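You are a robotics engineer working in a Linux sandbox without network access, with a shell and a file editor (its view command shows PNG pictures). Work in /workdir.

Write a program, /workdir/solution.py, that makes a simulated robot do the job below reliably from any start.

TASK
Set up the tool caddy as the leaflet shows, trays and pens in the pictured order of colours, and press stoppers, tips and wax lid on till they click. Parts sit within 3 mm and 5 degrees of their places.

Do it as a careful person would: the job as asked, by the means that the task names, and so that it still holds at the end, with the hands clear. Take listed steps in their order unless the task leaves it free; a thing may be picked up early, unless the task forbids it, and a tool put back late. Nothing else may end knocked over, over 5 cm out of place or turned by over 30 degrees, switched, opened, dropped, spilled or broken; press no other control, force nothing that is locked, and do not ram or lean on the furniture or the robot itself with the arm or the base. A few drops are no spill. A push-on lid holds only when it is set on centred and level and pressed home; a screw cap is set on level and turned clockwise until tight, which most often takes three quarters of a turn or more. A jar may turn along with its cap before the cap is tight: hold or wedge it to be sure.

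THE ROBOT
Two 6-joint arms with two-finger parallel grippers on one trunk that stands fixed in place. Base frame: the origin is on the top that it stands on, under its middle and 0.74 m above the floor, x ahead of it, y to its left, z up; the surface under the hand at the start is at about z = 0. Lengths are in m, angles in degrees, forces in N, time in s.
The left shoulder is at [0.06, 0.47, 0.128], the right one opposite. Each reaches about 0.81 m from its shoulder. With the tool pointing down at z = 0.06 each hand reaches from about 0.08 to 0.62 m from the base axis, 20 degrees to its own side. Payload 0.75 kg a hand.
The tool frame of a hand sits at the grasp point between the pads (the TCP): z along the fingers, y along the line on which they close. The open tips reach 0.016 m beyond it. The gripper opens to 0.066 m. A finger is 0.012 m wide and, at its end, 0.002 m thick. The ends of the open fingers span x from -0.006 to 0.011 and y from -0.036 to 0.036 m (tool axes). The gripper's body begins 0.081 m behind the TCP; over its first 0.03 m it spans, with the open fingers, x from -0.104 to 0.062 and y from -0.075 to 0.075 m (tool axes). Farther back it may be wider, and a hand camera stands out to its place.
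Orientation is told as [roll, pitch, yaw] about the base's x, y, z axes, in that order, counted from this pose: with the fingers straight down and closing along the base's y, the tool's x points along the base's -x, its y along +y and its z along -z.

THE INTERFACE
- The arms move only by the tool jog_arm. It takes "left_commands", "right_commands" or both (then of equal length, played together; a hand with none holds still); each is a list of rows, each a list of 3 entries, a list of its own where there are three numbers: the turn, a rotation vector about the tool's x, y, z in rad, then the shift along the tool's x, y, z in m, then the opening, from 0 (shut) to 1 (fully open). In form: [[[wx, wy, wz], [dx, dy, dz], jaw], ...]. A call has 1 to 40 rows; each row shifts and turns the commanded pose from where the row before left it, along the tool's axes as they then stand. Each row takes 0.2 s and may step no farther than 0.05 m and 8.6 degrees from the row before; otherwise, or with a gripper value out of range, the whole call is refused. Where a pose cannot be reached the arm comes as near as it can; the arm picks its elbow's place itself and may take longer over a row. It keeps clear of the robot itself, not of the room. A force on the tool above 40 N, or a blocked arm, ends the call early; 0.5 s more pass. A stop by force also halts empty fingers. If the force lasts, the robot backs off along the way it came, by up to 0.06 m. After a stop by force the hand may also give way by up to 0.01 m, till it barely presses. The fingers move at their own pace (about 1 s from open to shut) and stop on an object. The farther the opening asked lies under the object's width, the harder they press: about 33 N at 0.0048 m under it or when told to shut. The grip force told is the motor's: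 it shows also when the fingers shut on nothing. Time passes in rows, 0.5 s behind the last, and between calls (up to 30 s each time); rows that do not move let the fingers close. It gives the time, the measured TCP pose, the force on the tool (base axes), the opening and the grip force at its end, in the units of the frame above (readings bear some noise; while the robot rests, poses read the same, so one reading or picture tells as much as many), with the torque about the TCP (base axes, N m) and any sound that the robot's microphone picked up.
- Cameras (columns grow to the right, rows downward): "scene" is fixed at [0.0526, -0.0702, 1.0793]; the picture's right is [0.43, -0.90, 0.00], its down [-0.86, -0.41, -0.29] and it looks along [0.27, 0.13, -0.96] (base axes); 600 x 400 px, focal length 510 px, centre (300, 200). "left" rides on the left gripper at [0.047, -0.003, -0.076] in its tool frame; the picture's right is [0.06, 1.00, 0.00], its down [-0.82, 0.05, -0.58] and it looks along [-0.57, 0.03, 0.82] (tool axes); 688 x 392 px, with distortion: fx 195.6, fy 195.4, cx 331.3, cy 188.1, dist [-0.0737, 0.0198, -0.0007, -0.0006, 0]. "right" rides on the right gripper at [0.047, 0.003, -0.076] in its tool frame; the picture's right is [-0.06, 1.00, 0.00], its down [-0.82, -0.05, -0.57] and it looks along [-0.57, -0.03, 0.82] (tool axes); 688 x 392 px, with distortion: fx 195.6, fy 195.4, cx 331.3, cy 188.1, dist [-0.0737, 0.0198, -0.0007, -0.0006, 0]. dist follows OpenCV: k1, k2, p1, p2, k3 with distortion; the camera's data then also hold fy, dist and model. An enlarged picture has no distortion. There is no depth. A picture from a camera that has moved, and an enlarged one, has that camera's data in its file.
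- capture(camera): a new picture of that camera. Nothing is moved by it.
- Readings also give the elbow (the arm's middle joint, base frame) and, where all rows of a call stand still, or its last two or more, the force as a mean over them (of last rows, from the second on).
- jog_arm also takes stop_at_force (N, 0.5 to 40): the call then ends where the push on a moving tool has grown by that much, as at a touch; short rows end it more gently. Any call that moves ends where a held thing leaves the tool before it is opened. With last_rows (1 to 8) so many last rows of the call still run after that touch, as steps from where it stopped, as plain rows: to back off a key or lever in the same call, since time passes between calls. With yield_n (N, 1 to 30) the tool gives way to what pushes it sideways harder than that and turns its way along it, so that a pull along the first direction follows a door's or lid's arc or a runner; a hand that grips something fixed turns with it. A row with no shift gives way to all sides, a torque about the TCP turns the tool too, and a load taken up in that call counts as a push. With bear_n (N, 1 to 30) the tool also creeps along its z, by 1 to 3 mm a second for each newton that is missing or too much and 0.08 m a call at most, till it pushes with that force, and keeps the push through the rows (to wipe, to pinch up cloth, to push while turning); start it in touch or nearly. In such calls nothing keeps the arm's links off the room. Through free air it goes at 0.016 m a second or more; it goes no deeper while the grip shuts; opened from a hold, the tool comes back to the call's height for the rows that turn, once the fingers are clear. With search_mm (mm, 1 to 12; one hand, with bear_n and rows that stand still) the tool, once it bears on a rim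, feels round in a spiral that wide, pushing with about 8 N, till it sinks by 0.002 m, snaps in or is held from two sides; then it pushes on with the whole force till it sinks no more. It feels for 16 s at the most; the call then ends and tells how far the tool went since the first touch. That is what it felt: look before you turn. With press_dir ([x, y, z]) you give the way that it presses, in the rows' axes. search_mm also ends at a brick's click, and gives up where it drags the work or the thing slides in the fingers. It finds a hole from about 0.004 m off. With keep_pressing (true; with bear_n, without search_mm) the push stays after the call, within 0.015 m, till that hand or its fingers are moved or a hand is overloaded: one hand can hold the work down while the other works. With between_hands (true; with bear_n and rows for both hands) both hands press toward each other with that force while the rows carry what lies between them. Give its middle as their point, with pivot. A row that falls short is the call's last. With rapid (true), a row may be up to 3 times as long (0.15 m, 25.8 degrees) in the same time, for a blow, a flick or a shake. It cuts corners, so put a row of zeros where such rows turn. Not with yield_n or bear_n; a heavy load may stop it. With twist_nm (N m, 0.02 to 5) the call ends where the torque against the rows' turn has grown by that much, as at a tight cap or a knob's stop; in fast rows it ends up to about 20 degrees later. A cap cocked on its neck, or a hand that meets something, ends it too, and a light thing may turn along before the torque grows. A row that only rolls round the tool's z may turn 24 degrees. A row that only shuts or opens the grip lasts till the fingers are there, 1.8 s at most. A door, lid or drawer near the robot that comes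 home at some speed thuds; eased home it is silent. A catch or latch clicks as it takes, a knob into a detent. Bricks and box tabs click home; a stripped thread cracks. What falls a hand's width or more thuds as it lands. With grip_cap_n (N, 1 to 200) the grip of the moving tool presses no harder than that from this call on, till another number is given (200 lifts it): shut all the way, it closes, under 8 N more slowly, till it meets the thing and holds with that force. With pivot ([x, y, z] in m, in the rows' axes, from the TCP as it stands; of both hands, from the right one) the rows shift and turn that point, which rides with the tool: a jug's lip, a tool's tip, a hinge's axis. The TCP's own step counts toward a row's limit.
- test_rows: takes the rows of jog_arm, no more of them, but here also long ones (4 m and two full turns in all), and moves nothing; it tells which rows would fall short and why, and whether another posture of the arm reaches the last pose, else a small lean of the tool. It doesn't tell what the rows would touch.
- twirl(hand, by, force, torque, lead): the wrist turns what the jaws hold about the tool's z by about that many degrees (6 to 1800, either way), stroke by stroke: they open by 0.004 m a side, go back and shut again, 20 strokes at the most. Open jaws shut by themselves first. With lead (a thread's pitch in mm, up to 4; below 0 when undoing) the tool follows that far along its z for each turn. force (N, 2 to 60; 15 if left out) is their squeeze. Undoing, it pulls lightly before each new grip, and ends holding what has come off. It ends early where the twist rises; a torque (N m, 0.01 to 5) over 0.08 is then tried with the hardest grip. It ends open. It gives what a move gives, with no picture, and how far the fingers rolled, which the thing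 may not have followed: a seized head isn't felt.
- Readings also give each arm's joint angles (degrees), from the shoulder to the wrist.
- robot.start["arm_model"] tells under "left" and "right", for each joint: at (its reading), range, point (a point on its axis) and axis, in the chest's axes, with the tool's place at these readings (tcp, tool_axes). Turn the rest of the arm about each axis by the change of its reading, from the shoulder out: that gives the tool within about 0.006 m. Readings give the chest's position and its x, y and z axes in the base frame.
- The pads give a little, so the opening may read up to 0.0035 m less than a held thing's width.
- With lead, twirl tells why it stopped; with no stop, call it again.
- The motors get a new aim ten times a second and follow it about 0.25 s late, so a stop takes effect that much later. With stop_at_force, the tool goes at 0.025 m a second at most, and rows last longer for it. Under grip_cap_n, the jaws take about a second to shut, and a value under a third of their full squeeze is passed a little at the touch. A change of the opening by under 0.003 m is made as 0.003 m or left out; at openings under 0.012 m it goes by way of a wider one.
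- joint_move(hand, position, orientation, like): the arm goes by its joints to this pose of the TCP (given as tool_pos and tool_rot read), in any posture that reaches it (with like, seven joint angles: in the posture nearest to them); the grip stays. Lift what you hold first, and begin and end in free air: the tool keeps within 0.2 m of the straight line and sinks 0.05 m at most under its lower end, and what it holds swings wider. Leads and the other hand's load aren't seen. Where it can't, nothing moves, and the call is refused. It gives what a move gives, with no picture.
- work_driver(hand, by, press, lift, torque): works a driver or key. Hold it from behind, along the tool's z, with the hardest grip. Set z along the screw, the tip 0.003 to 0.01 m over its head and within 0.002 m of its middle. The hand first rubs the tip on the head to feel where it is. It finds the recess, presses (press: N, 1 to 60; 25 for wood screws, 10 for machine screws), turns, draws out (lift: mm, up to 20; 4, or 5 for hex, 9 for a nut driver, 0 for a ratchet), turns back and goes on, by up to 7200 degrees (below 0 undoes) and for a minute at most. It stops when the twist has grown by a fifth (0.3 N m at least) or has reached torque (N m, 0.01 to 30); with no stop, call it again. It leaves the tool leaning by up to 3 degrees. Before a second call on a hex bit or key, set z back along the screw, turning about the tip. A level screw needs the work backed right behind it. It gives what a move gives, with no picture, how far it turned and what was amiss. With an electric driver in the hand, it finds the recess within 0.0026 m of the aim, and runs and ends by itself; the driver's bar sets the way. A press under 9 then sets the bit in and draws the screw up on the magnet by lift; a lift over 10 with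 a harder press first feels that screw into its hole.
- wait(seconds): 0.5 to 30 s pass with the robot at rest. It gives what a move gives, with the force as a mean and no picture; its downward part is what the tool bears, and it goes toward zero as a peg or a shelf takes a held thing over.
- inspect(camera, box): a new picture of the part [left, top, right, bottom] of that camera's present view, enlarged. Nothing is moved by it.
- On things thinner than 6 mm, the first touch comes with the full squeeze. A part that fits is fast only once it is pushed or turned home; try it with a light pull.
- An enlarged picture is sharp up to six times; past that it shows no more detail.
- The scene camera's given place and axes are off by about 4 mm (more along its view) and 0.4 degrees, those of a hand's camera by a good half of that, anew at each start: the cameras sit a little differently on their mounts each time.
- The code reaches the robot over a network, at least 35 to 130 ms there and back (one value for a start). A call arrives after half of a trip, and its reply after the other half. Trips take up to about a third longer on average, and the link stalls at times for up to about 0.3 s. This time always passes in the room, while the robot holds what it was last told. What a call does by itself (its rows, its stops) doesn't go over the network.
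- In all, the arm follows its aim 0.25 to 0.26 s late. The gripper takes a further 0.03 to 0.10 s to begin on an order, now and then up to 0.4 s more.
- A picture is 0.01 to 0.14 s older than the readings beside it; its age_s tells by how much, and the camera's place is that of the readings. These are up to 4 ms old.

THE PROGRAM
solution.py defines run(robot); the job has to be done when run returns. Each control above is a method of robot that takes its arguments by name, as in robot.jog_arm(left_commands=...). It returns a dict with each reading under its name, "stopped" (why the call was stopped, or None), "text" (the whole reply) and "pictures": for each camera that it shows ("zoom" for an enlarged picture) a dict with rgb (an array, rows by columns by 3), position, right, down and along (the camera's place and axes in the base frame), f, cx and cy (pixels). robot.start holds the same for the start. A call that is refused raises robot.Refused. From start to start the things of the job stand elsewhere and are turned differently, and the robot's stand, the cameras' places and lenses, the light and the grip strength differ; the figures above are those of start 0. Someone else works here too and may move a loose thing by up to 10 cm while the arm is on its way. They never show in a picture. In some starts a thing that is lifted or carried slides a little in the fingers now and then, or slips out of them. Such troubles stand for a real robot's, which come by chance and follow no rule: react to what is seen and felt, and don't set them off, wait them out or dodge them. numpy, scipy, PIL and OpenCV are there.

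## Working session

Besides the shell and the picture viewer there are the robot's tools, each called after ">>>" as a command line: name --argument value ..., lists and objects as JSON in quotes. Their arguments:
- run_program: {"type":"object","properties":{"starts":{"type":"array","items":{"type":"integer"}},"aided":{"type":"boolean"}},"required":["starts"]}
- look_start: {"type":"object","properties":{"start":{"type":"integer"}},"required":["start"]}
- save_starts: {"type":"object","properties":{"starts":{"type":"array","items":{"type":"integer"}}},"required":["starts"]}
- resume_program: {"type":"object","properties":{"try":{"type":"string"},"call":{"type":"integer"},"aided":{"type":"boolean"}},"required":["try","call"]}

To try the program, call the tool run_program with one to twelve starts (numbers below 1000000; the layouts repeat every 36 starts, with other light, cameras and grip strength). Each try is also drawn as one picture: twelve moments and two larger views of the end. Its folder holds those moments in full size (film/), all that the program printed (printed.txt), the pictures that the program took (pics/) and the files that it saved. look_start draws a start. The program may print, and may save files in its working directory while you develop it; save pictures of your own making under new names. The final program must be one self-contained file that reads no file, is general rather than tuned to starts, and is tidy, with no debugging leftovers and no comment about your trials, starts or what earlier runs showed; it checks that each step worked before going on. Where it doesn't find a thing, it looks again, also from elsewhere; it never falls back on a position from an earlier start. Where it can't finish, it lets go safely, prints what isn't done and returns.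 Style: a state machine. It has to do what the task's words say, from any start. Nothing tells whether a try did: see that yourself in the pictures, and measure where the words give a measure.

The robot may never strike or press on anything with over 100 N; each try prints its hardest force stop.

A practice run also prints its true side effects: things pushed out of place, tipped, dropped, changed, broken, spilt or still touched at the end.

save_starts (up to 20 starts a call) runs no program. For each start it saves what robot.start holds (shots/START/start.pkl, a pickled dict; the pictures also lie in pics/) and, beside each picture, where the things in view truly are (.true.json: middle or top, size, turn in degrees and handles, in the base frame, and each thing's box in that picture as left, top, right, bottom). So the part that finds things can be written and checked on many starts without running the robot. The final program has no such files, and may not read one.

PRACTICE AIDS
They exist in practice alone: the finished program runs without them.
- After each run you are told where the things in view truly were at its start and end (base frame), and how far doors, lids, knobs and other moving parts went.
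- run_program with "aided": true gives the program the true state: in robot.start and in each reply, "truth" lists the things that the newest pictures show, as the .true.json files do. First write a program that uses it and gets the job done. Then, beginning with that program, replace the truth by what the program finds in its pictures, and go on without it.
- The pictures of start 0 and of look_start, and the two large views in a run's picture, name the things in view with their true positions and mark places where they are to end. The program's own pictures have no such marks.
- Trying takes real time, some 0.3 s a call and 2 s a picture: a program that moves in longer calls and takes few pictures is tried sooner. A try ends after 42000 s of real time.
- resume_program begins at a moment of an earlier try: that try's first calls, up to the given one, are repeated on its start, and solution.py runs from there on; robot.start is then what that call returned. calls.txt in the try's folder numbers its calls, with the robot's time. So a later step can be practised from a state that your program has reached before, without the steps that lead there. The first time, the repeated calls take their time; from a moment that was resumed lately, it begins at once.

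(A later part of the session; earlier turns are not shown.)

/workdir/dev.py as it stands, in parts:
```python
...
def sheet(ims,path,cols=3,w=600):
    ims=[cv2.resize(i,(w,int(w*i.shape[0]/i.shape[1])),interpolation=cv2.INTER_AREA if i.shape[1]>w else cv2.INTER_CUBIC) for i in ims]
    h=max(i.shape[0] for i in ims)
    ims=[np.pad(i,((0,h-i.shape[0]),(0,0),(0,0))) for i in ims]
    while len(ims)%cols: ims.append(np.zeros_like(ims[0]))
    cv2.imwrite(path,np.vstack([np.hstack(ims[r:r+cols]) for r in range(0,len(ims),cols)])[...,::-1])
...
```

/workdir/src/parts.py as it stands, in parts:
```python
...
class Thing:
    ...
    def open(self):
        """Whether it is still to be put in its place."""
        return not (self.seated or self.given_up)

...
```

>>> run_program --starts '[4060,4097,4134,4171,4208,4245,4282,4319,4356,4393,4430,4467]'

```text
start 4060: the program ran to its end; ended at 987 s after 614 calls; force stops 0; side effects: none; picture: runs/065_start4060/film.png
truly, at the start (base frame, m): tool caddy middle [0.271, -0.004, 0.017], turned -90.0 degrees; spouted tray middle [0.323, 0.267, 0.009], turned 21.0 degrees; spouted tray middle [0.407, 0.093, 0.009], turned 176.0 degrees; spouted tray middle [0.365, 0.45, 0.009], turned 114.0 degrees; spouted tray middle [0.478, 0.286, 0.009], turned 34.0 degrees; resin pen middle [0.232, -0.362, 0.019], turned -84.0 degrees; resin pen middle [0.222, -0.264, 0.019], turned -84.0 degrees; resin pen middle [0.227, -0.314, 0.019], turned -84.0 degrees; wax pot middle [0.414, -0.112, 0.011], turned 116.0 degrees; spout stopper middle [0.423, -0.049, 0.005], turned -61.0 degrees; spout stopper middle [0.116, 0.256, 0.005], turned 41.0 degrees; spout stopper middle [0.306, 0.167, 0.005], turned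 -42.0 degrees; placer tip middle [0.373, -0.184, 0.007], turned -23.0 degrees; placer tip middle [0.388, -0.286, 0.007], turned 69.0 degrees; placer tip middle [0.362, -0.408, 0.007], turned 157.0 degrees; wax pot lid middle [0.231, -0.177, 0.006], turned -74.0 degrees
truly, at the end (base frame, m): tool caddy middle [0.271, -0.004, 0.017], turned -90.0 degrees; spouted tray middle [0.245, 0.091, 0.021], turned -90.0 degrees; spouted tray middle [0.245, 0.027, 0.021], turned -90.0 degrees; spouted tray middle [0.246, -0.036, 0.021], turned -90.0 degrees; spouted tray middle [0.245, -0.1, 0.021], turned -89.0 degrees; resin pen middle [0.329, 0.092, 0.068], turned 170.0 degrees; resin pen middle [0.329, 0.032, 0.068], turned -125.0 degrees; resin pen middle [0.329, -0.028, 0.068], turned 69.0 degrees; wax pot middle [0.329, -0.101, 0.023], turned 70.0 degrees; spout stopper middle [0.283, -0.036, 0.029], turned 90.0 degrees; spout stopper middle [0.282, 0.092, 0.029], turned 91.0 degrees; spout stopper middle [0.282, 0.027, 0.029], turned 90.0 degrees; spout stopper middle [0.282, -0.099, 0.029], turned 90.0 degrees; placer tip middle [0.329, 0.032, 0.13], turned -90.0 degrees; placer tip middle [0.329, -0.028, 0.129], turned -91.0 degrees; placer tip middle [0.329, 0.092, 0.129], turned -90.0 degrees
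The caddy is set up.

start 4097: the program ran to its end; ended at 994 s after 622 calls; force stops 0; side effects: none; picture: runs/065_start4097/film.png
truly, at the start (base frame, m): tool caddy middle [0.311, 0.01, 0.017], turned 178.0 degrees; spouted tray middle [0.539, 0.277, 0.009], turned 60.0 degrees; spouted tray middle [0.411, 0.163, 0.009], turned -73.0 degrees; spouted tray middle [0.296, 0.377, 0.009], turned 11.0 degrees; spouted tray middle [0.245, 0.208, 0.009], turned -176.0 degrees; resin pen middle [0.27, -0.316, 0.019], turned -94.0 degrees; resin pen middle [0.276, -0.218, 0.019], turned -94.0 degrees; resin pen middle [0.273, -0.268, 0.019], turned -94.0 degrees; wax pot middle [0.194, -0.157, 0.011], turned -26.0 degrees; spout stopper middle [0.182, 0.197, 0.005], turned 58.0 degrees; spout stopper middle [0.39, 0.36, 0.005], turned 52.0 degrees; spout stopper middle [0.211, 0.379, 0.005], turned 154.0 degrees; spout stopper middle [0.302, 0.167, 0.005], turned -168.0 degrees; placer tip middle [0.49, -0.071, 0.007], turned -55.0 degrees; placer tip middle [0.485, -0.21, 0.007], turned -84.0 degrees; placer tip middle [0.201, -0.38, 0.007], turned -156.0 degrees
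truly, at the end (base frame, m): tool caddy middle [0.311, 0.01, 0.017], turned 178.0 degrees; spouted tray middle [0.408, 0.031, 0.021], turned 178.0 degrees; spouted tray middle [0.345, 0.034, 0.021], turned 178.0 degrees; spouted tray middle [0.28, 0.037, 0.021], turned 178.0 degrees; spouted tray middle [0.216, 0.039, 0.021], turned 178.0 degrees; resin pen middle [0.405, -0.052, 0.068], turned 51.0 degrees; resin pen middle [0.345, -0.05, 0.068], turned 67.0 degrees; resin pen middle [0.286, -0.047, 0.068], turned 34.0 degrees; wax pot middle [0.213, -0.045, 0.023], turned -158.0 degrees; spout stopper middle [0.343, -0.003, 0.029], turned -2.0 degrees; spout stopper middle [0.279, 0.0, 0.029], turned -2.0 degrees; spout stopper middle [0.215, 0.002, 0.029], turned -2.0 degrees; spout stopper middle [0.407, -0.006, 0.029], turned -2.0 degrees; placer tip middle [0.286, -0.047, 0.129], turned -1.0 degrees; placer tip middle [0.405, -0.052, 0.129], turned 176.0 degrees; placer tip middle [0.345, -0.05, 0.129], turned -2.0 degrees
The caddy is set up.

start 4134: the program ran to its end; ended at 1148 s after 698 calls; force stops 0; side effects: none; picture: runs/065_start4134/film.png
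truly, at the start (base frame, m): tool caddy middle [0.374, -0.029, 0.017], turned 96.0 degrees; spouted tray middle [0.558, 0.321, 0.009], turned 24.0 degrees; spouted tray middle [0.291, 0.22, 0.009], turned 72.0 degrees; spouted tray middle [0.232, 0.329, 0.009], turned -86.0 degrees; spouted tray middle [0.155, 0.093, 0.009], turned 27.0 degrees; resin pen middle [0.277, -0.389, 0.019], turned -99.0 degrees; resin pen middle [0.293, -0.293, 0.019], turned -99.0 degrees; resin pen middle [0.285, -0.342, 0.019], turned -99.0 degrees; wax pot middle [0.192, -0.104, 0.011], turned -60.0 degrees; spout stopper middle [0.23, 0.061, 0.005], turned 134.0 degrees; spout stopper middle [0.401, 0.388, 0.005], turned -102.0 degrees; spout stopper middle [0.207, 0.216, 0.005], turned -43.0 degrees; spout stopper middle [0.277, 0.397, 0.005], turned -105.0 degrees; placer tip middle [0.236, 0.006, 0.007], turned -46.0 degrees; placer tip middle [0.119, -0.257, 0.007], turned 177.0 degrees; placer tip middle [0.574, -0.289, 0.007], turned -93.0 degrees
truly, at the end (base frame, m): tool caddy middle [0.374, -0.029, 0.017], turned 95.0 degrees; spouted tray middle [0.409, -0.121, 0.021], turned 96.0 degrees; spouted tray middle [0.403, -0.059, 0.021], turned 95.0 degrees; spouted tray middle [0.397, 0.005, 0.021], turned 96.0 degrees; spouted tray middle [0.39, 0.069, 0.021], turned 95.0 degrees; resin pen middle [0.325, -0.13, 0.068], turned 42.0 degrees; resin pen middle [0.32, -0.07, 0.068], turned 44.0 degrees; resin pen middle [0.314, -0.011, 0.068], turned 59.0 degrees; wax pot middle [0.307, 0.061, 0.023], turned 78.0 degrees; spout stopper middle [0.373, -0.125, 0.029], turned 95.0 degrees; spout stopper middle [0.353, 0.065, 0.029], turned 95.0 degrees; spout stopper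 middle [0.36, 0.001, 0.029], turned 96.0 degrees; spout stopper middle [0.366, -0.062, 0.029], turned 95.0 degrees; placer tip middle [0.314, -0.011, 0.129], turned 95.0 degrees; placer tip middle [0.32, -0.07, 0.129], turned -85.0 degrees; placer tip middle [0.325, -0.13, 0.129], turned -85.0 degrees
The caddy is set up.

start 4171: the program ran to its end; ended at 1001 s after 606 calls; force stops 0; side effects: none; picture: runs/065_start4171/film.png
truly, at the start (base frame, m): tool caddy middle [0.4, 0.008, 0.017], turned -88.0 degrees; spouted tray middle [0.231, 0.07, 0.009], turned -106.0 degrees; spouted tray middle [0.416, 0.305, 0.009], turned 143.0 degrees; spouted tray middle [0.549, 0.316, 0.009], turned -87.0 degrees; spouted tray middle [0.301, 0.442, 0.009], turned 126.0 degrees; resin pen middle [0.316, -0.393, 0.019], turned -109.0 degrees; resin pen middle [0.348, -0.3, 0.019], turned -109.0 degrees; resin pen middle [0.331, -0.347, 0.019], turned -109.0 degrees; wax pot middle [0.204, -0.004, 0.011], turned -62.0 degrees; spout stopper middle [0.245, 0.209, 0.005], turned -169.0 degrees; spout stopper middle [0.417, 0.413, 0.005], turned -14.0 degrees; spout stopper middle [0.477, 0.199, 0.005], turned 119.0 degrees; spout stopper middle [0.151, 0.16, 0.005], turned 21.0 degrees; placer tip middle [0.391, -0.193, 0.007], turned 33.0 degrees; placer tip middle [0.212, -0.376, 0.007], turned 115.0 degrees; wax pot lid middle [0.316, -0.216, 0.006], turned -107.0 degrees
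truly, at the end (base frame, m): tool caddy middle [0.4, 0.008, 0.017], turned -88.0 degrees; spouted tray middle [0.372, 0.103, 0.021], turned -88.0 degrees; spouted tray middle [0.374, 0.04, 0.021], turned -88.0 degrees; spouted tray middle [0.376, -0.025, 0.021], turned -88.0 degrees; spouted tray middle [0.378, -0.089, 0.021], turned -88.0 degrees; resin pen middle [0.455, 0.106, 0.068], turned 128.0 degrees; resin pen middle [0.457, 0.046, 0.068], turned 115.0 degrees; resin pen middle [0.459, -0.014, 0.068], turned -171.0 degrees; wax pot middle [0.461, -0.086, 0.023], turned -168.0 degrees; spout stopper middle [0.413, -0.024, 0.029], turned 92.0 degrees; spout stopper middle [0.415, -0.088, 0.029], turned 92.0 degrees; spout stopper middle [0.408, 0.105, 0.029], turned 92.0 degrees; spout stopper middle [0.411, 0.041, 0.029], turned 92.0 degrees; placer tip middle [0.457, 0.046, 0.13], turned -88.0 degrees; placer tip middle [0.459, -0.014, 0.129], turned 92.0 degrees; placer tip middle [0.455, 0.106, 0.129], turned -88.0 degrees
The caddy is set up.

start 4208: the program ran to its end; ended at 992 s after 589 calls; force stops 0; side effects: none; picture: runs/065_start4208/film.png
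truly, at the start (base frame, m): tool caddy middle [0.33, 0.03, 0.017], turned -90.0 degrees; spouted tray middle [0.599, 0.337, 0.009], turned 11.0 degrees; spouted tray middle [0.461, 0.041, 0.009], turned 177.0 degrees; spouted tray middle [0.461, 0.347, 0.009], turned 17.0 degrees; spouted tray middle [0.334, 0.28, 0.009], turned -107.0 degrees; resin pen middle [0.298, -0.33, 0.019], turned -85.0 degrees; resin pen middle [0.29, -0.232, 0.019], turned -85.0 degrees; resin pen middle [0.294, -0.282, 0.019], turned -85.0 degrees; wax pot middle [0.381, -0.172, 0.011], turned -25.0 degrees; spout stopper middle [0.127, 0.068, 0.005], turned 98.0 degrees; spout stopper middle [0.249, 0.301, 0.005], turned -152.0 degrees; spout stopper middle [0.436, 0.204, 0.005], turned 30.0 degrees; spout stopper middle [0.181, 0.367, 0.005], turned 156.0 degrees; placer tip middle [0.163, -0.073, 0.007], turned -52.0 degrees; placer tip middle [0.573, -0.247, 0.007], turned -135.0 degrees; placer tip middle [0.426, -0.338, 0.007], turned -104.0 degrees
truly, at the end (base frame, m): tool caddy middle [0.33, 0.03, 0.017], turned -90.0 degrees; spouted tray middle [0.304, 0.126, 0.021], turned -90.0 degrees; spouted tray middle [0.304, 0.062, 0.021], turned -90.0 degrees; spouted tray middle [0.304, -0.002, 0.021], turned -90.0 degrees; spouted tray middle [0.305, -0.066, 0.021], turned -90.0 degrees; resin pen middle [0.388, 0.126, 0.068], turned 123.0 degrees; resin pen middle [0.388, 0.066, 0.068], turned -172.0 degrees; resin pen middle [0.388, 0.006, 0.068], turned 85.0 degrees; wax pot middle [0.387, -0.067, 0.023], turned -51.0 degrees; spout stopper middle [0.342, -0.066, 0.029], turned 90.0 degrees; spout stopper middle [0.341, 0.126, 0.029], turned 90.0 degrees; spout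 stopper middle [0.341, 0.062, 0.029], turned 90.0 degrees; spout stopper middle [0.341, -0.002, 0.029], turned 90.0 degrees; placer tip middle [0.388, 0.006, 0.129], turned -90.0 degrees; placer tip middle [0.388, 0.066, 0.129], turned -89.0 degrees; placer tip middle [0.388, 0.126, 0.129], turned -90.0 degrees
green tray: it has moved
The caddy is set up.

start 4245: the program ran to its end; ended at 1179 s after 741 calls; force stops 0; side effects: none; picture: runs/065_start4245/film.png
truly, at the start (base frame, m): tool caddy middle [0.33, -0.02, 0.017], turned -90.0 degrees; spouted tray middle [0.525, 0.274, 0.009], turned -17.0 degrees; spouted tray middle [0.399, 0.174, 0.009], turned -111.0 degrees; spouted tray middle [0.146, 0.206, 0.009], turned -32.0 degrees; spouted tray middle [0.249, 0.414, 0.009], turned -42.0 degrees; resin pen middle [0.216, -0.369, 0.019], turned -56.0 degrees; resin pen middle [0.16, -0.288, 0.019], turned -56.0 degrees; resin pen middle [0.188, -0.329, 0.019], turned -56.0 degrees; wax pot middle [0.162, 0.032, 0.011], turned -168.0 degrees; spout stopper middle [0.21, -0.003, 0.005], turned 7.0 degrees; spout stopper middle [0.448, -0.026, 0.005], turned -125.0 degrees; spout stopper middle [0.402, 0.375, 0.005], turned -115.0 degrees; spout stopper middle [0.338, 0.425, 0.005], turned 49.0 degrees; placer tip middle [0.404, -0.221, 0.007], turned 161.0 degrees; placer tip middle [0.3, -0.332, 0.007], turned 19.0 degrees; placer tip middle [0.422, -0.423, 0.007], turned 1.0 degrees
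truly, at the end (base frame, m): tool caddy middle [0.33, -0.02, 0.017], turned -90.0 degrees; spouted tray middle [0.304, 0.076, 0.021], turned -89.0 degrees; spouted tray middle [0.305, 0.012, 0.021], turned -90.0 degrees; spouted tray middle [0.303, -0.051, 0.021], turned -90.0 degrees; spouted tray middle [0.304, -0.116, 0.021], turned -90.0 degrees; resin pen middle [0.388, 0.077, 0.068], turned 105.0 degrees; resin pen middle [0.388, 0.016, 0.068], turned -177.0 degrees; resin pen middle [0.389, -0.044, 0.068], turned 91.0 degrees; wax pot middle [0.388, -0.116, 0.023], turned -139.0 degrees; spout stopper middle [0.342, 0.012, 0.029], turned 90.0 degrees; spout stopper middle [0.341, 0.076, 0.029], turned 90.0 degrees; spout stopper middle [0.341, -0.116, 0.029], turned 90.0 degrees; spout stopper middle [0.34, -0.051, 0.029], turned 90.0 degrees; placer tip middle [0.389, 0.016, 0.129], turned -90.0 degrees; placer tip middle [0.389, -0.044, 0.129], turned 89.0 degrees; placer tip middle [0.388, 0.076, 0.129], turned 90.0 degrees
The caddy is set up.

start 4282: the program ran to its end; ended at 930 s after 592 calls; force stops 0; side effects: none; picture: runs/065_start4282/film.png
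truly, at the start (base frame, m): tool caddy middle [0.329, -0.013, 0.017], turned -95.0 degrees; spouted tray middle [0.126, 0.055, 0.009], turned -175.0 degrees; spouted tray middle [0.406, 0.17, 0.009], turned -94.0 degrees; spouted tray middle [0.51, 0.304, 0.009], turned -33.0 degrees; spouted tray middle [0.15, 0.204, 0.009], turned 166.0 degrees; resin pen middle [0.341, -0.385, 0.019], turned -83.0 degrees; resin pen middle [0.33, -0.288, 0.019], turned -83.0 degrees; resin pen middle [0.336, -0.337, 0.019], turned -83.0 degrees; wax pot middle [0.147, -0.179, 0.011], turned 123.0 degrees; spout stopper middle [0.358, 0.402, 0.005], turned 174.0 degrees; spout stopper middle [0.262, 0.199, 0.005], turned 65.0 degrees; spout stopper middle [0.281, 0.355, 0.005], turned -121.0 degrees; spout stopper middle [0.385, 0.242, 0.005], turned -161.0 degrees; placer tip middle [0.207, -0.098, 0.007], turned -20.0 degrees; placer tip middle [0.377, -0.439, 0.007], turned 92.0 degrees; placer tip middle [0.449, -0.327, 0.007], turned -7.0 degrees
truly, at the end (base frame, m): tool caddy middle [0.329, -0.013, 0.017], turned -95.0 degrees; spouted tray middle [0.311, 0.084, 0.021], turned -95.0 degrees; spouted tray middle [0.306, 0.021, 0.021], turned -95.0 degrees; spouted tray middle [0.3, -0.043, 0.021], turned -94.0 degrees; spouted tray middle [0.296, -0.107, 0.021], turned -95.0 degrees; resin pen middle [0.394, 0.078, 0.068], turned 119.0 degrees; resin pen middle [0.39, 0.018, 0.068], turned -145.0 degrees; resin pen middle [0.384, -0.042, 0.068], turned 93.0 degrees; wax pot middle [0.378, -0.113, 0.023], turned -150.0 degrees; spout stopper middle [0.337, -0.046, 0.029], turned 86.0 degrees; spout stopper middle [0.333, -0.11, 0.029], turned 85.0 degrees; spout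 stopper middle [0.348, 0.081, 0.029], turned 86.0 degrees; spout stopper middle [0.343, 0.018, 0.029], turned 85.0 degrees; placer tip middle [0.384, -0.042, 0.129], turned -95.0 degrees; placer tip middle [0.39, 0.019, 0.129], turned -94.0 degrees; placer tip middle [0.394, 0.078, 0.129], turned -95.0 degrees
The caddy is set up.

start 4319: the program ran to its end; ended at 911 s after 559 calls; force stops 0; side effects: none; picture: runs/065_start4319/film.png
truly, at the start (base frame, m): tool caddy middle [0.33, -0.02, 0.017], turned -90.0 degrees; spouted tray middle [0.341, 0.37, 0.009], turned 22.0 degrees; spouted tray middle [0.549, 0.23, 0.009], turned -25.0 degrees; spouted tray middle [0.467, 0.365, 0.009], turned -150.0 degrees; spouted tray middle [0.418, 0.256, 0.009], turned 112.0 degrees; resin pen middle [0.312, -0.418, 0.019], turned -94.0 degrees; resin pen middle [0.32, -0.321, 0.019], turned -94.0 degrees; resin pen middle [0.316, -0.37, 0.019], turned -94.0 degrees; wax pot middle [0.337, -0.215, 0.011], turned 34.0 degrees; spout stopper middle [0.288, 0.16, 0.005], turned 13.0 degrees; spout stopper middle [0.246, 0.261, 0.005], turned 137.0 degrees; spout stopper middle [0.353, 0.14, 0.005], turned -49.0 degrees; spout stopper middle [0.104, 0.102, 0.005], turned 68.0 degrees; placer tip middle [0.169, -0.049, 0.007], turned 169.0 degrees; placer tip middle [0.46, -0.347, 0.007], turned -121.0 degrees; placer tip middle [0.181, -0.244, 0.007], turned 38.0 degrees
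truly, at the end (base frame, m): tool caddy middle [0.331, -0.02, 0.017], turned -90.0 degrees; spouted tray middle [0.306, 0.076, 0.021], turned -90.0 degrees; spouted tray middle [0.306, 0.012, 0.021], turned -90.0 degrees; spouted tray middle [0.305, -0.052, 0.021], turned -91.0 degrees; spouted tray middle [0.304, -0.115, 0.021], turned -90.0 degrees; resin pen middle [0.389, 0.076, 0.068], turned -172.0 degrees; resin pen middle [0.389, 0.016, 0.068], turned 111.0 degrees; resin pen middle [0.389, -0.044, 0.068], turned 67.0 degrees; wax pot middle [0.388, -0.117, 0.023], turned -158.0 degrees; spout stopper middle [0.343, 0.012, 0.029], turned 90.0 degrees; spout stopper middle [0.342, -0.052, 0.029], turned 89.0 degrees; spout stopper middle [0.343, 0.076, 0.029], turned 90.0 degrees; spout stopper middle [0.341, -0.115, 0.029], turned 89.0 degrees; placer tip middle [0.389, 0.016, 0.129], turned 89.0 degrees; placer tip middle [0.389, 0.076, 0.129], turned -90.0 degrees; placer tip middle [0.389, -0.044, 0.13], turned -91.0 degrees
The caddy is set up.

start 4356: the program ran to its end; ended at 944 s after 592 calls; force stops 0; side effects: none; picture: runs/065_start4356/film.png
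truly, at the start (base frame, m): tool caddy middle [0.334, 0.006, 0.017], turned -91.0 degrees; spouted tray middle [0.258, 0.269, 0.009], turned 154.0 degrees; spouted tray middle [0.12, 0.113, 0.009], turned -9.0 degrees; spouted tray middle [0.379, 0.41, 0.009], turned 52.0 degrees; spouted tray middle [0.469, 0.205, 0.009], turned 5.0 degrees; resin pen middle [0.252, -0.351, 0.019], turned -80.0 degrees; resin pen middle [0.236, -0.255, 0.019], turned -80.0 degrees; resin pen middle [0.244, -0.304, 0.019], turned -80.0 degrees; wax pot middle [0.193, -0.163, 0.011], turned 42.0 degrees; spout stopper middle [0.385, 0.303, 0.005], turned 79.0 degrees; spout stopper middle [0.155, 0.299, 0.005], turned -133.0 degrees; spout stopper middle [0.546, 0.283, 0.005], turned -39.0 degrees; spout stopper middle [0.395, 0.175, 0.005], turned 30.0 degrees; placer tip middle [0.362, -0.171, 0.007], turned 131.0 degrees; placer tip middle [0.355, -0.292, 0.007], turned -114.0 degrees; placer tip middle [0.359, -0.443, 0.007], turned 107.0 degrees
truly, at the end (base frame, m): tool caddy middle [0.334, 0.006, 0.017], turned -91.0 degrees; spouted tray middle [0.311, 0.102, 0.021], turned -92.0 degrees; spouted tray middle [0.309, 0.039, 0.021], turned -92.0 degrees; spouted tray middle [0.307, -0.026, 0.021], turned -92.0 degrees; spouted tray middle [0.306, -0.089, 0.021], turned -92.0 degrees; resin pen middle [0.395, 0.1, 0.068], turned 93.0 degrees; resin pen middle [0.393, 0.04, 0.068], turned -145.0 degrees; resin pen middle [0.392, -0.02, 0.068], turned 169.0 degrees; wax pot middle [0.39, -0.092, 0.023], turned -16.0 degrees; spout stopper middle [0.344, -0.028, 0.029], turned 88.0 degrees; spout stopper middle [0.348, 0.101, 0.029], turned 88.0 degrees; spout stopper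 middle [0.346, 0.038, 0.029], turned 89.0 degrees; spout stopper middle [0.343, -0.091, 0.029], turned 88.0 degrees; placer tip middle [0.393, 0.041, 0.129], turned -92.0 degrees; placer tip middle [0.392, -0.02, 0.129], turned -92.0 degrees; placer tip middle [0.395, 0.1, 0.129], turned -92.0 degrees
The caddy is set up.

start 4393: the program ran to its end; ended at 973 s after 602 calls; force stops 0; side effects: none; picture: runs/065_start4393/film.png
truly, at the start (base frame, m): tool caddy middle [0.377, -0.056, 0.017], turned -99.0 degrees; spouted tray middle [0.231, 0.185, 0.009], turned -145.0 degrees; spouted tray middle [0.16, 0.319, 0.009], turned -149.0 degrees; spouted tray middle [0.38, 0.291, 0.009], turned 156.0 degrees; spouted tray middle [0.146, -0.025, 0.009], turned 82.0 degrees; resin pen middle [0.222, -0.356, 0.019], turned -52.0 degrees; resin pen middle [0.162, -0.28, 0.019], turned -52.0 degrees; resin pen middle [0.192, -0.319, 0.019], turned -52.0 degrees; wax pot middle [0.13, -0.106, 0.011], turned 152.0 degrees; spout stopper middle [0.446, 0.366, 0.005], turned -164.0 degrees; spout stopper middle [0.417, 0.209, 0.005], turned 31.0 degrees; spout stopper middle [0.31, 0.244, 0.005], turned 169.0 degrees; spout stopper middle [0.356, 0.144, 0.005], turned 145.0 degrees; placer tip middle [0.21, -0.108, 0.007], turned -48.0 degrees; placer tip middle [0.372, -0.427, 0.007], turned -1.0 degrees; placer tip middle [0.349, -0.294, 0.007], turned -134.0 degrees
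truly, at the end (base frame, m): tool caddy middle [0.378, -0.055, 0.017], turned -99.0 degrees; spouted tray middle [0.367, 0.043, 0.021], turned -99.0 degrees; spouted tray middle [0.358, -0.02, 0.021], turned -99.0 degrees; spouted tray middle [0.348, -0.084, 0.021], turned -99.0 degrees; spouted tray middle [0.337, -0.146, 0.021], turned -99.0 degrees; resin pen middle [0.45, 0.03, 0.068], turned 85.0 degrees; resin pen middle [0.44, -0.029, 0.068], turned 74.0 degrees; resin pen middle [0.431, -0.088, 0.068], turned 157.0 degrees; wax pot middle [0.421, -0.159, 0.023], turned 171.0 degrees; spout stopper middle [0.374, -0.152, 0.029], turned 81.0 degrees; spout stopper middle [0.394, -0.026, 0.029], turned 81.0 degrees; spout stopper middle [0.384, -0.089, 0.029], turned 81.0 degrees; spout stopper middle [0.404, 0.037, 0.029], turned 81.0 degrees; placer tip middle [0.432, -0.088, 0.129], turned -99.0 degrees; placer tip middle [0.44, -0.029, 0.129], turned 81.0 degrees; placer tip middle [0.45, 0.03, 0.129], turned -100.0 degrees
The caddy is set up.

start 4430: the program ran to its end; ended at 1036 s after 635 calls; force stops 0; side effects: none; picture: runs/065_start4430/film.png
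truly, at the start (base frame, m): tool caddy middle [0.349, -0.026, 0.017], turned -92.0 degrees; spouted tray middle [0.382, 0.427, 0.009], turned -54.0 degrees; spouted tray middle [0.219, 0.173, 0.009], turned 8.0 degrees; spouted tray middle [0.626, 0.252, 0.009], turned 124.0 degrees; spouted tray middle [0.172, 0.042, 0.009], turned -85.0 degrees; resin pen middle [0.242, -0.365, 0.019], turned -89.0 degrees; resin pen middle [0.24, -0.267, 0.019], turned -89.0 degrees; resin pen middle [0.241, -0.317, 0.019], turned -89.0 degrees; wax pot middle [0.196, -0.169, 0.011], turned -74.0 degrees; spout stopper middle [0.473, 0.225, 0.005], turned 123.0 degrees; spout stopper middle [0.295, 0.273, 0.005], turned 56.0 degrees; spout stopper middle [0.297, 0.369, 0.005], turned 62.0 degrees; spout stopper middle [0.403, 0.156, 0.005], turned -137.0 degrees; placer tip middle [0.555, -0.378, 0.007], turned -164.0 degrees; placer tip middle [0.421, -0.272, 0.007], turned -159.0 degrees; wax pot lid middle [0.449, -0.21, 0.006], turned -147.0 degrees
truly, at the end (base frame, m): tool caddy middle [0.349, -0.026, 0.017], turned -92.0 degrees; spouted tray middle [0.326, 0.07, 0.021], turned -91.0 degrees; spouted tray middle [0.324, 0.007, 0.021], turned -92.0 degrees; spouted tray middle [0.322, -0.058, 0.021], turned -92.0 degrees; spouted tray middle [0.321, -0.121, 0.021], turned -92.0 degrees; resin pen middle [0.41, 0.068, 0.068], turned 119.0 degrees; resin pen middle [0.408, 0.008, 0.068], turned 80.0 degrees; resin pen middle [0.407, -0.052, 0.068], turned 80.0 degrees; wax pot middle [0.405, -0.124, 0.023], turned 176.0 degrees; spout stopper middle [0.363, 0.069, 0.029], turned 88.0 degrees; spout stopper middle [0.358, -0.122, 0.029], turned 88.0 degrees;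 spout stopper middle [0.361, 0.006, 0.029], turned 88.0 degrees; spout stopper middle [0.359, -0.059, 0.029], turned 88.0 degrees; placer tip middle [0.407, -0.052, 0.129], turned 88.0 degrees; placer tip middle [0.41, 0.068, 0.129], turned -92.0 degrees; placer tip middle [0.408, 0.008, 0.129], turned -91.0 degrees
The caddy is set up.

start 4467: the program ran to its end; ended at 1052 s after 652 calls; force stops 0; side effects: none; picture: runs/065_start4467/film.png
truly, at the start (base frame, m): tool caddy middle [0.226, -0.001, 0.017], turned 165.0 degrees; spouted tray middle [0.232, 0.266, 0.009], turned 126.0 degrees; spouted tray middle [0.374, 0.442, 0.009], turned 18.0 degrees; spouted tray middle [0.231, 0.411, 0.009], turned -35.0 degrees; spouted tray middle [0.374, 0.18, 0.009], turned 63.0 degrees; resin pen middle [0.264, -0.363, 0.019], turned -60.0 degrees; resin pen middle [0.216, -0.278, 0.019], turned -60.0 degrees; resin pen middle [0.24, -0.321, 0.019], turned -60.0 degrees; wax pot middle [0.435, -0.066, 0.011], turned -177.0 degrees; spout stopper middle [0.653, 0.159, 0.005], turned -53.0 degrees; spout stopper middle [0.421, 0.089, 0.005], turned 77.0 degrees; spout stopper middle [0.584, 0.316, 0.005], turned 75.0 degrees; spout stopper middle [0.519, 0.313, 0.005], turned 34.0 degrees; placer tip middle [0.338, -0.166, 0.007], turned 146.0 degrees; placer tip middle [0.415, -0.416, 0.007], turned -138.0 degrees; placer tip middle [0.497, -0.376, 0.007], turned -83.0 degrees
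truly, at the end (base frame, m): tool caddy middle [0.226, -0.001, 0.017], turned 165.0 degrees; spouted tray middle [0.325, -0.003, 0.021], turned 165.0 degrees; spouted tray middle [0.264, 0.014, 0.021], turned 165.0 degrees; spouted tray middle [0.202, 0.032, 0.021], turned 165.0 degrees; spouted tray middle [0.14, 0.049, 0.021], turned 165.0 degrees; resin pen middle [0.302, -0.083, 0.068], turned -107.0 degrees; resin pen middle [0.245, -0.067, 0.068], turned 110.0 degrees; resin pen middle [0.187, -0.051, 0.068], turned 97.0 degrees; wax pot middle [0.118, -0.032, 0.023], turned 15.0 degrees; spout stopper middle [0.131, 0.013, 0.029], turned -15.0 degrees; spout stopper middle [0.192, -0.004, 0.029], turned -15.0 degrees; spout stopper middle [0.254, -0.021, 0.029], turned -16.0 degrees; spout stopper middle [0.316, -0.038, 0.029], turned -16.0 degrees; placer tip middle [0.245, -0.067, 0.129], turned 163.0 degrees; placer tip middle [0.187, -0.051, 0.129], turned -15.0 degrees; placer tip middle [0.302, -0.083, 0.129], turned -16.0 degrees
pink tray: the fingers didn't close on it
The caddy is set up.
```

```bash
cd /workdir; ls runs/065_start4060 runs/065_start4060/film; ls runs/065_start4060/pics | tail -8; python -c "
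from PIL import Image; import glob
for f in sorted(glob.glob('runs/065_start4060/film/*'))[-3:]+['runs/065_start4060/film.png']: print(f, Image.open(f).size if f.endswith(('png','jpg')) else '')"; cat pv.py; tail -5 runs/065_start4060/calls.txt | cut -c1-300; for d in runs/065_*; do echo $d $(grep -c -iE "snap|click" $d/calls.txt) $(grep -c -iE "thud" $d/calls.txt); done
```

```text
runs/065_start4060:
calls.txt
film
film.png
pics
printed.txt
solution.py

runs/065_start4060/film:
00_0s.png
01_26s.png
02_71s.png
03_102s.png
04_182s.png
05_230s.png
06_318s.png
07_398s.png
08_550s.png
09_682s.png
10_889s.png
11_987s.png
657_zoom.json
657_zoom.png
659_zoom.json
659_zoom.png
661_zoom.json
661_zoom.png
663_zoom.json
663_zoom.png
runs/065_start4060/film/09_682s.png (640, 400)
runs/065_start4060/film/10_889s.png (640, 400)
runs/065_start4060/film/11_987s.png (640, 400)
runs/065_start4060/film.png (1280, 1000)
# pv.py RUN:start k...: the k-th zoom pictures of a try of the built program
import sys
from off import *
files=sorted(glob.glob(rundir(sys.argv[1])+'/pics/*_zoom.png'))
ims=[]
for n in sys.argv[2:]:
    im=cv2.convertScaleAbs(cv2.imread(files[int(n)-1])[...,::-1],alpha=1.3); cv2.putText(im,n,(4,16),0,0.55,(255,255,0),1); ims.append(im)
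sheet(ims,'v/a.png',2 if len(ims)<5 else 3,620 if len(ims)<5 else 470)
610 979.2 s jog_arm
611 979.3 s inspect
612 982.4 s jog_arm
613 982.5 s inspect
614 986.5 s jog_arm
runs/065_start4060 0 0
runs/065_start4097 0 0
runs/065_start4134 0 0
runs/065_start4171 0 0
runs/065_start4208 0 0
runs/065_start4245 0 0
runs/065_start4282 0 0
runs/065_start4319 0 0
runs/065_start4356 0 0
runs/065_start4393 0 0
runs/065_start4430 0 0
runs/065_start4467 0 0
```

View /workdir/runs/065_start4467/film.png

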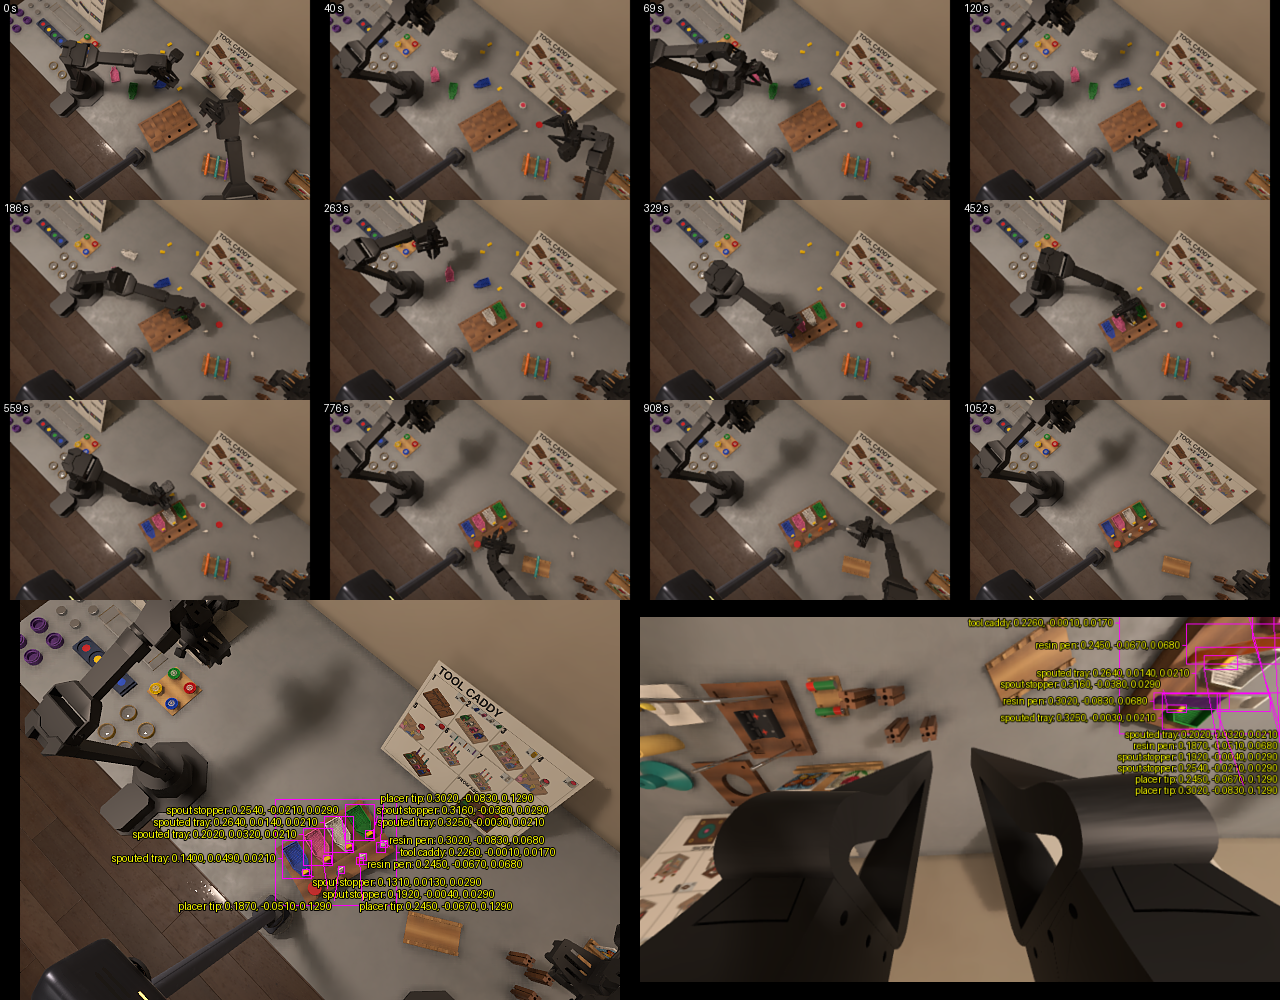

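```bash
cd /workdir && python - <<'E'
import glob,cv2,numpy as np
from off import sheet
for name,k in (('a',-1),('b',-2)):
    ims=[]
    for d in sorted(glob.glob('runs/065_*')):
        f=sorted(glob.glob(d+'/pics/*_zoom.png'),key=lambda s:int(s.split('/')[-1].split('_')[0]))[k]
        im=cv2.convertScaleAbs(cv2.imread(f)[...,::-1],alpha=1.3); cv2.putText(im,d[-4:],(4,22),0,0.8,(255,255,0),2); ims.append(im)
    sheet(ims,f'v/{name}.png',3,520)
E
```

```text
(no output)
```

View /workdir/v/a.png

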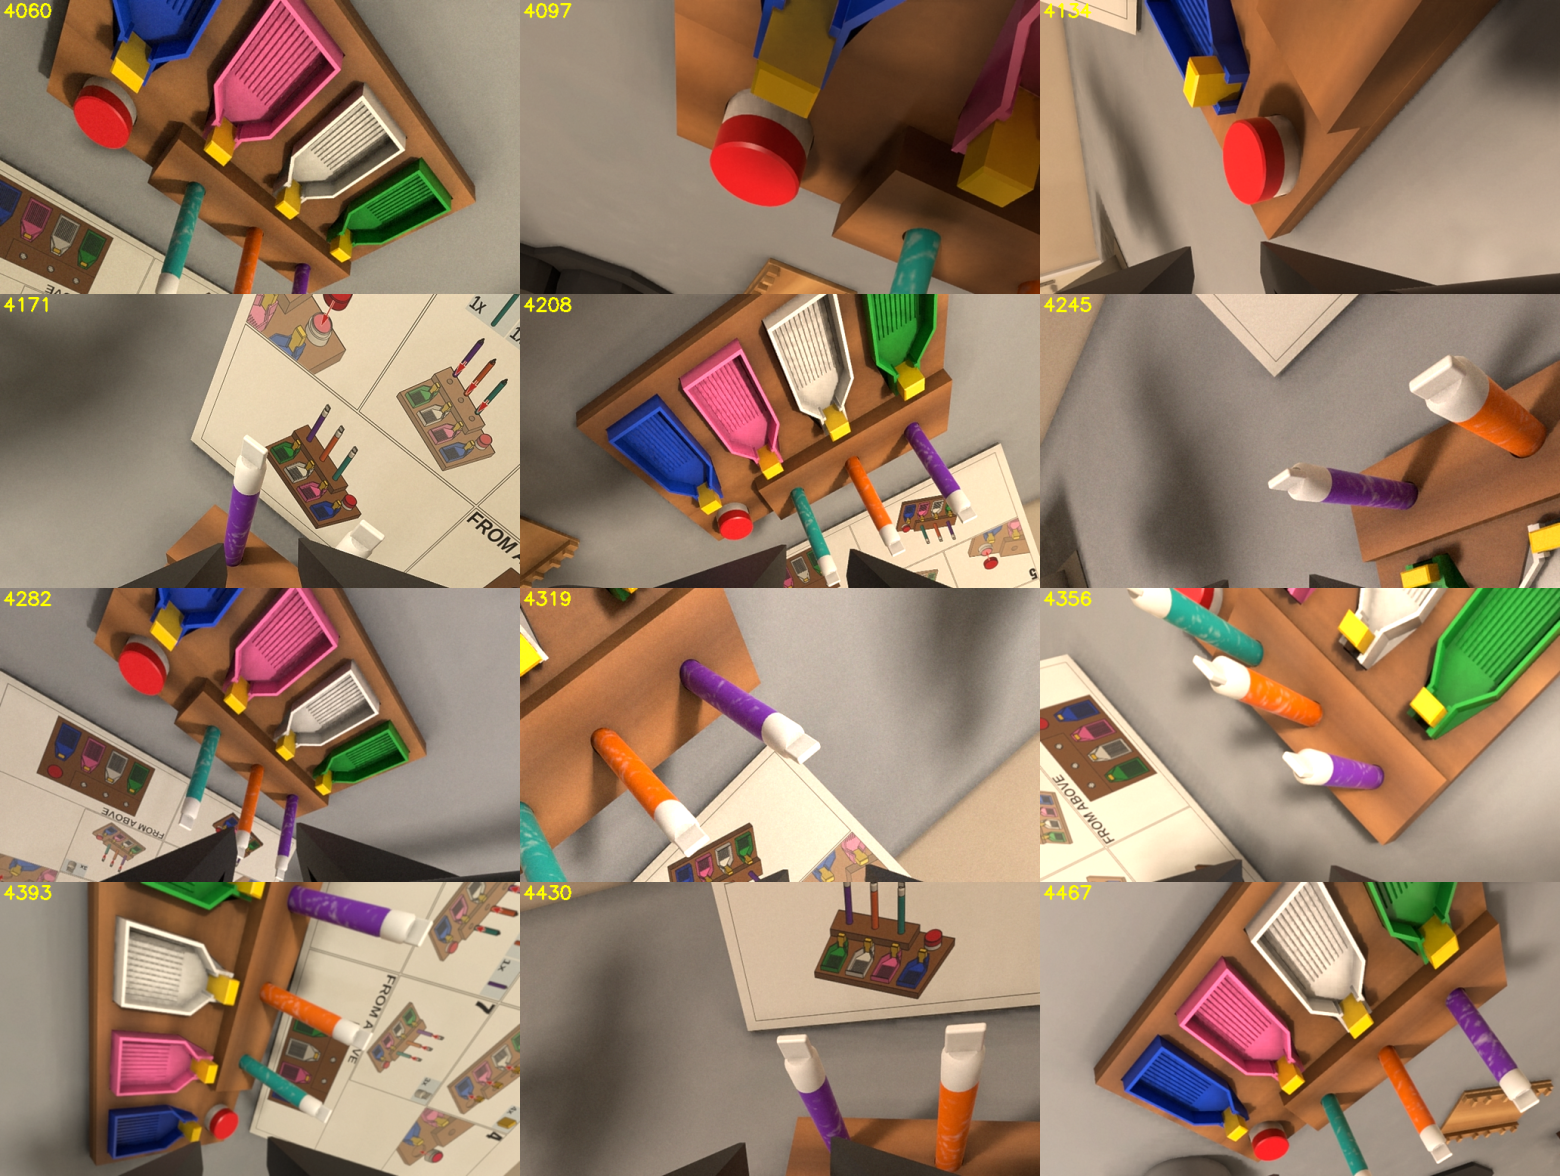

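```bash
cd /workdir && python - <<'E'
import glob,cv2,numpy as np
from off import sheet
ims=[]
for s in (4097,4134,4171,4245,4319,4356,4430):
    d=f'runs/065_start{s}'
    fs=sorted(glob.glob(d+'/pics/*_zoom.png'),key=lambda s:int(s.split('/')[-1].split('_')[0]))[-8:]
    def sc(f):
        h=cv2.cvtColor(cv2.imread(f),cv2.COLOR_BGR2HSV).astype(int); H,S,V=h[...,0],h[...,1],h[...,2]
        return min((((H<3)|(H>176))&(S>190)&(V>80)).sum()*2,((abs(H-62)<14)&(S>150)).sum(),((abs(H-115)<8)&(S>150)).sum())
    f=max(fs,key=sc)
    im=cv2.convertScaleAbs(cv2.imread(f)[...,::-1],alpha=1.3); cv2.putText(im,d[-4:],(4,22),0,0.8,(255,255,0),2); ims.append(im)
sheet(ims,'v/a.png',3,520)
E
```

```text
(no output)
```

View /workdir/v/a.png

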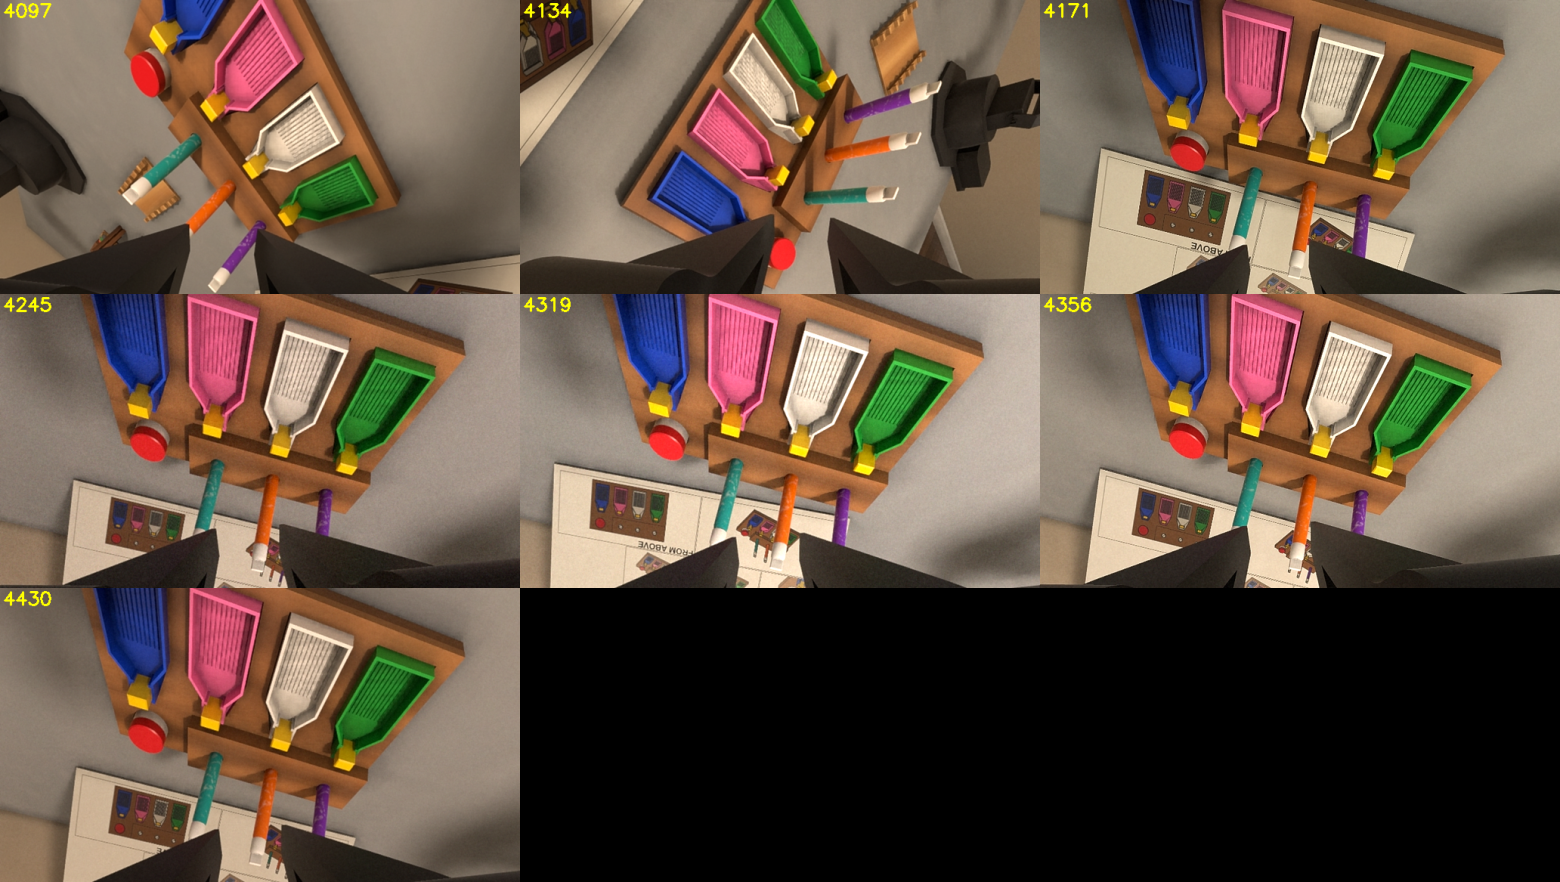

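```bash
cd /workdir && awk '$2>255 && $2<345' runs/065_start4467/calls.txt | grep -n inspect | head -30; grep inspect runs/065_start4467/calls.txt | awk '$2<=255' | wc -l
```

```text
2:135 255.9 s inspect
7:140 263.0 s inspect
9:142 265.4 s inspect
11:144 269.4 s inspect
13:146 273.2 s inspect
19:152 280.1 s inspect
21:154 286.8 s inspect
22:155 287.0 s inspect
23:156 287.1 s inspect
36:169 304.5 s inspect
38:171 307.1 s inspect
40:173 312.3 s inspect
49:182 323.3 s inspect
51:184 327.5 s inspect
52:185 327.6 s inspect
53:186 327.7 s inspect
57
```

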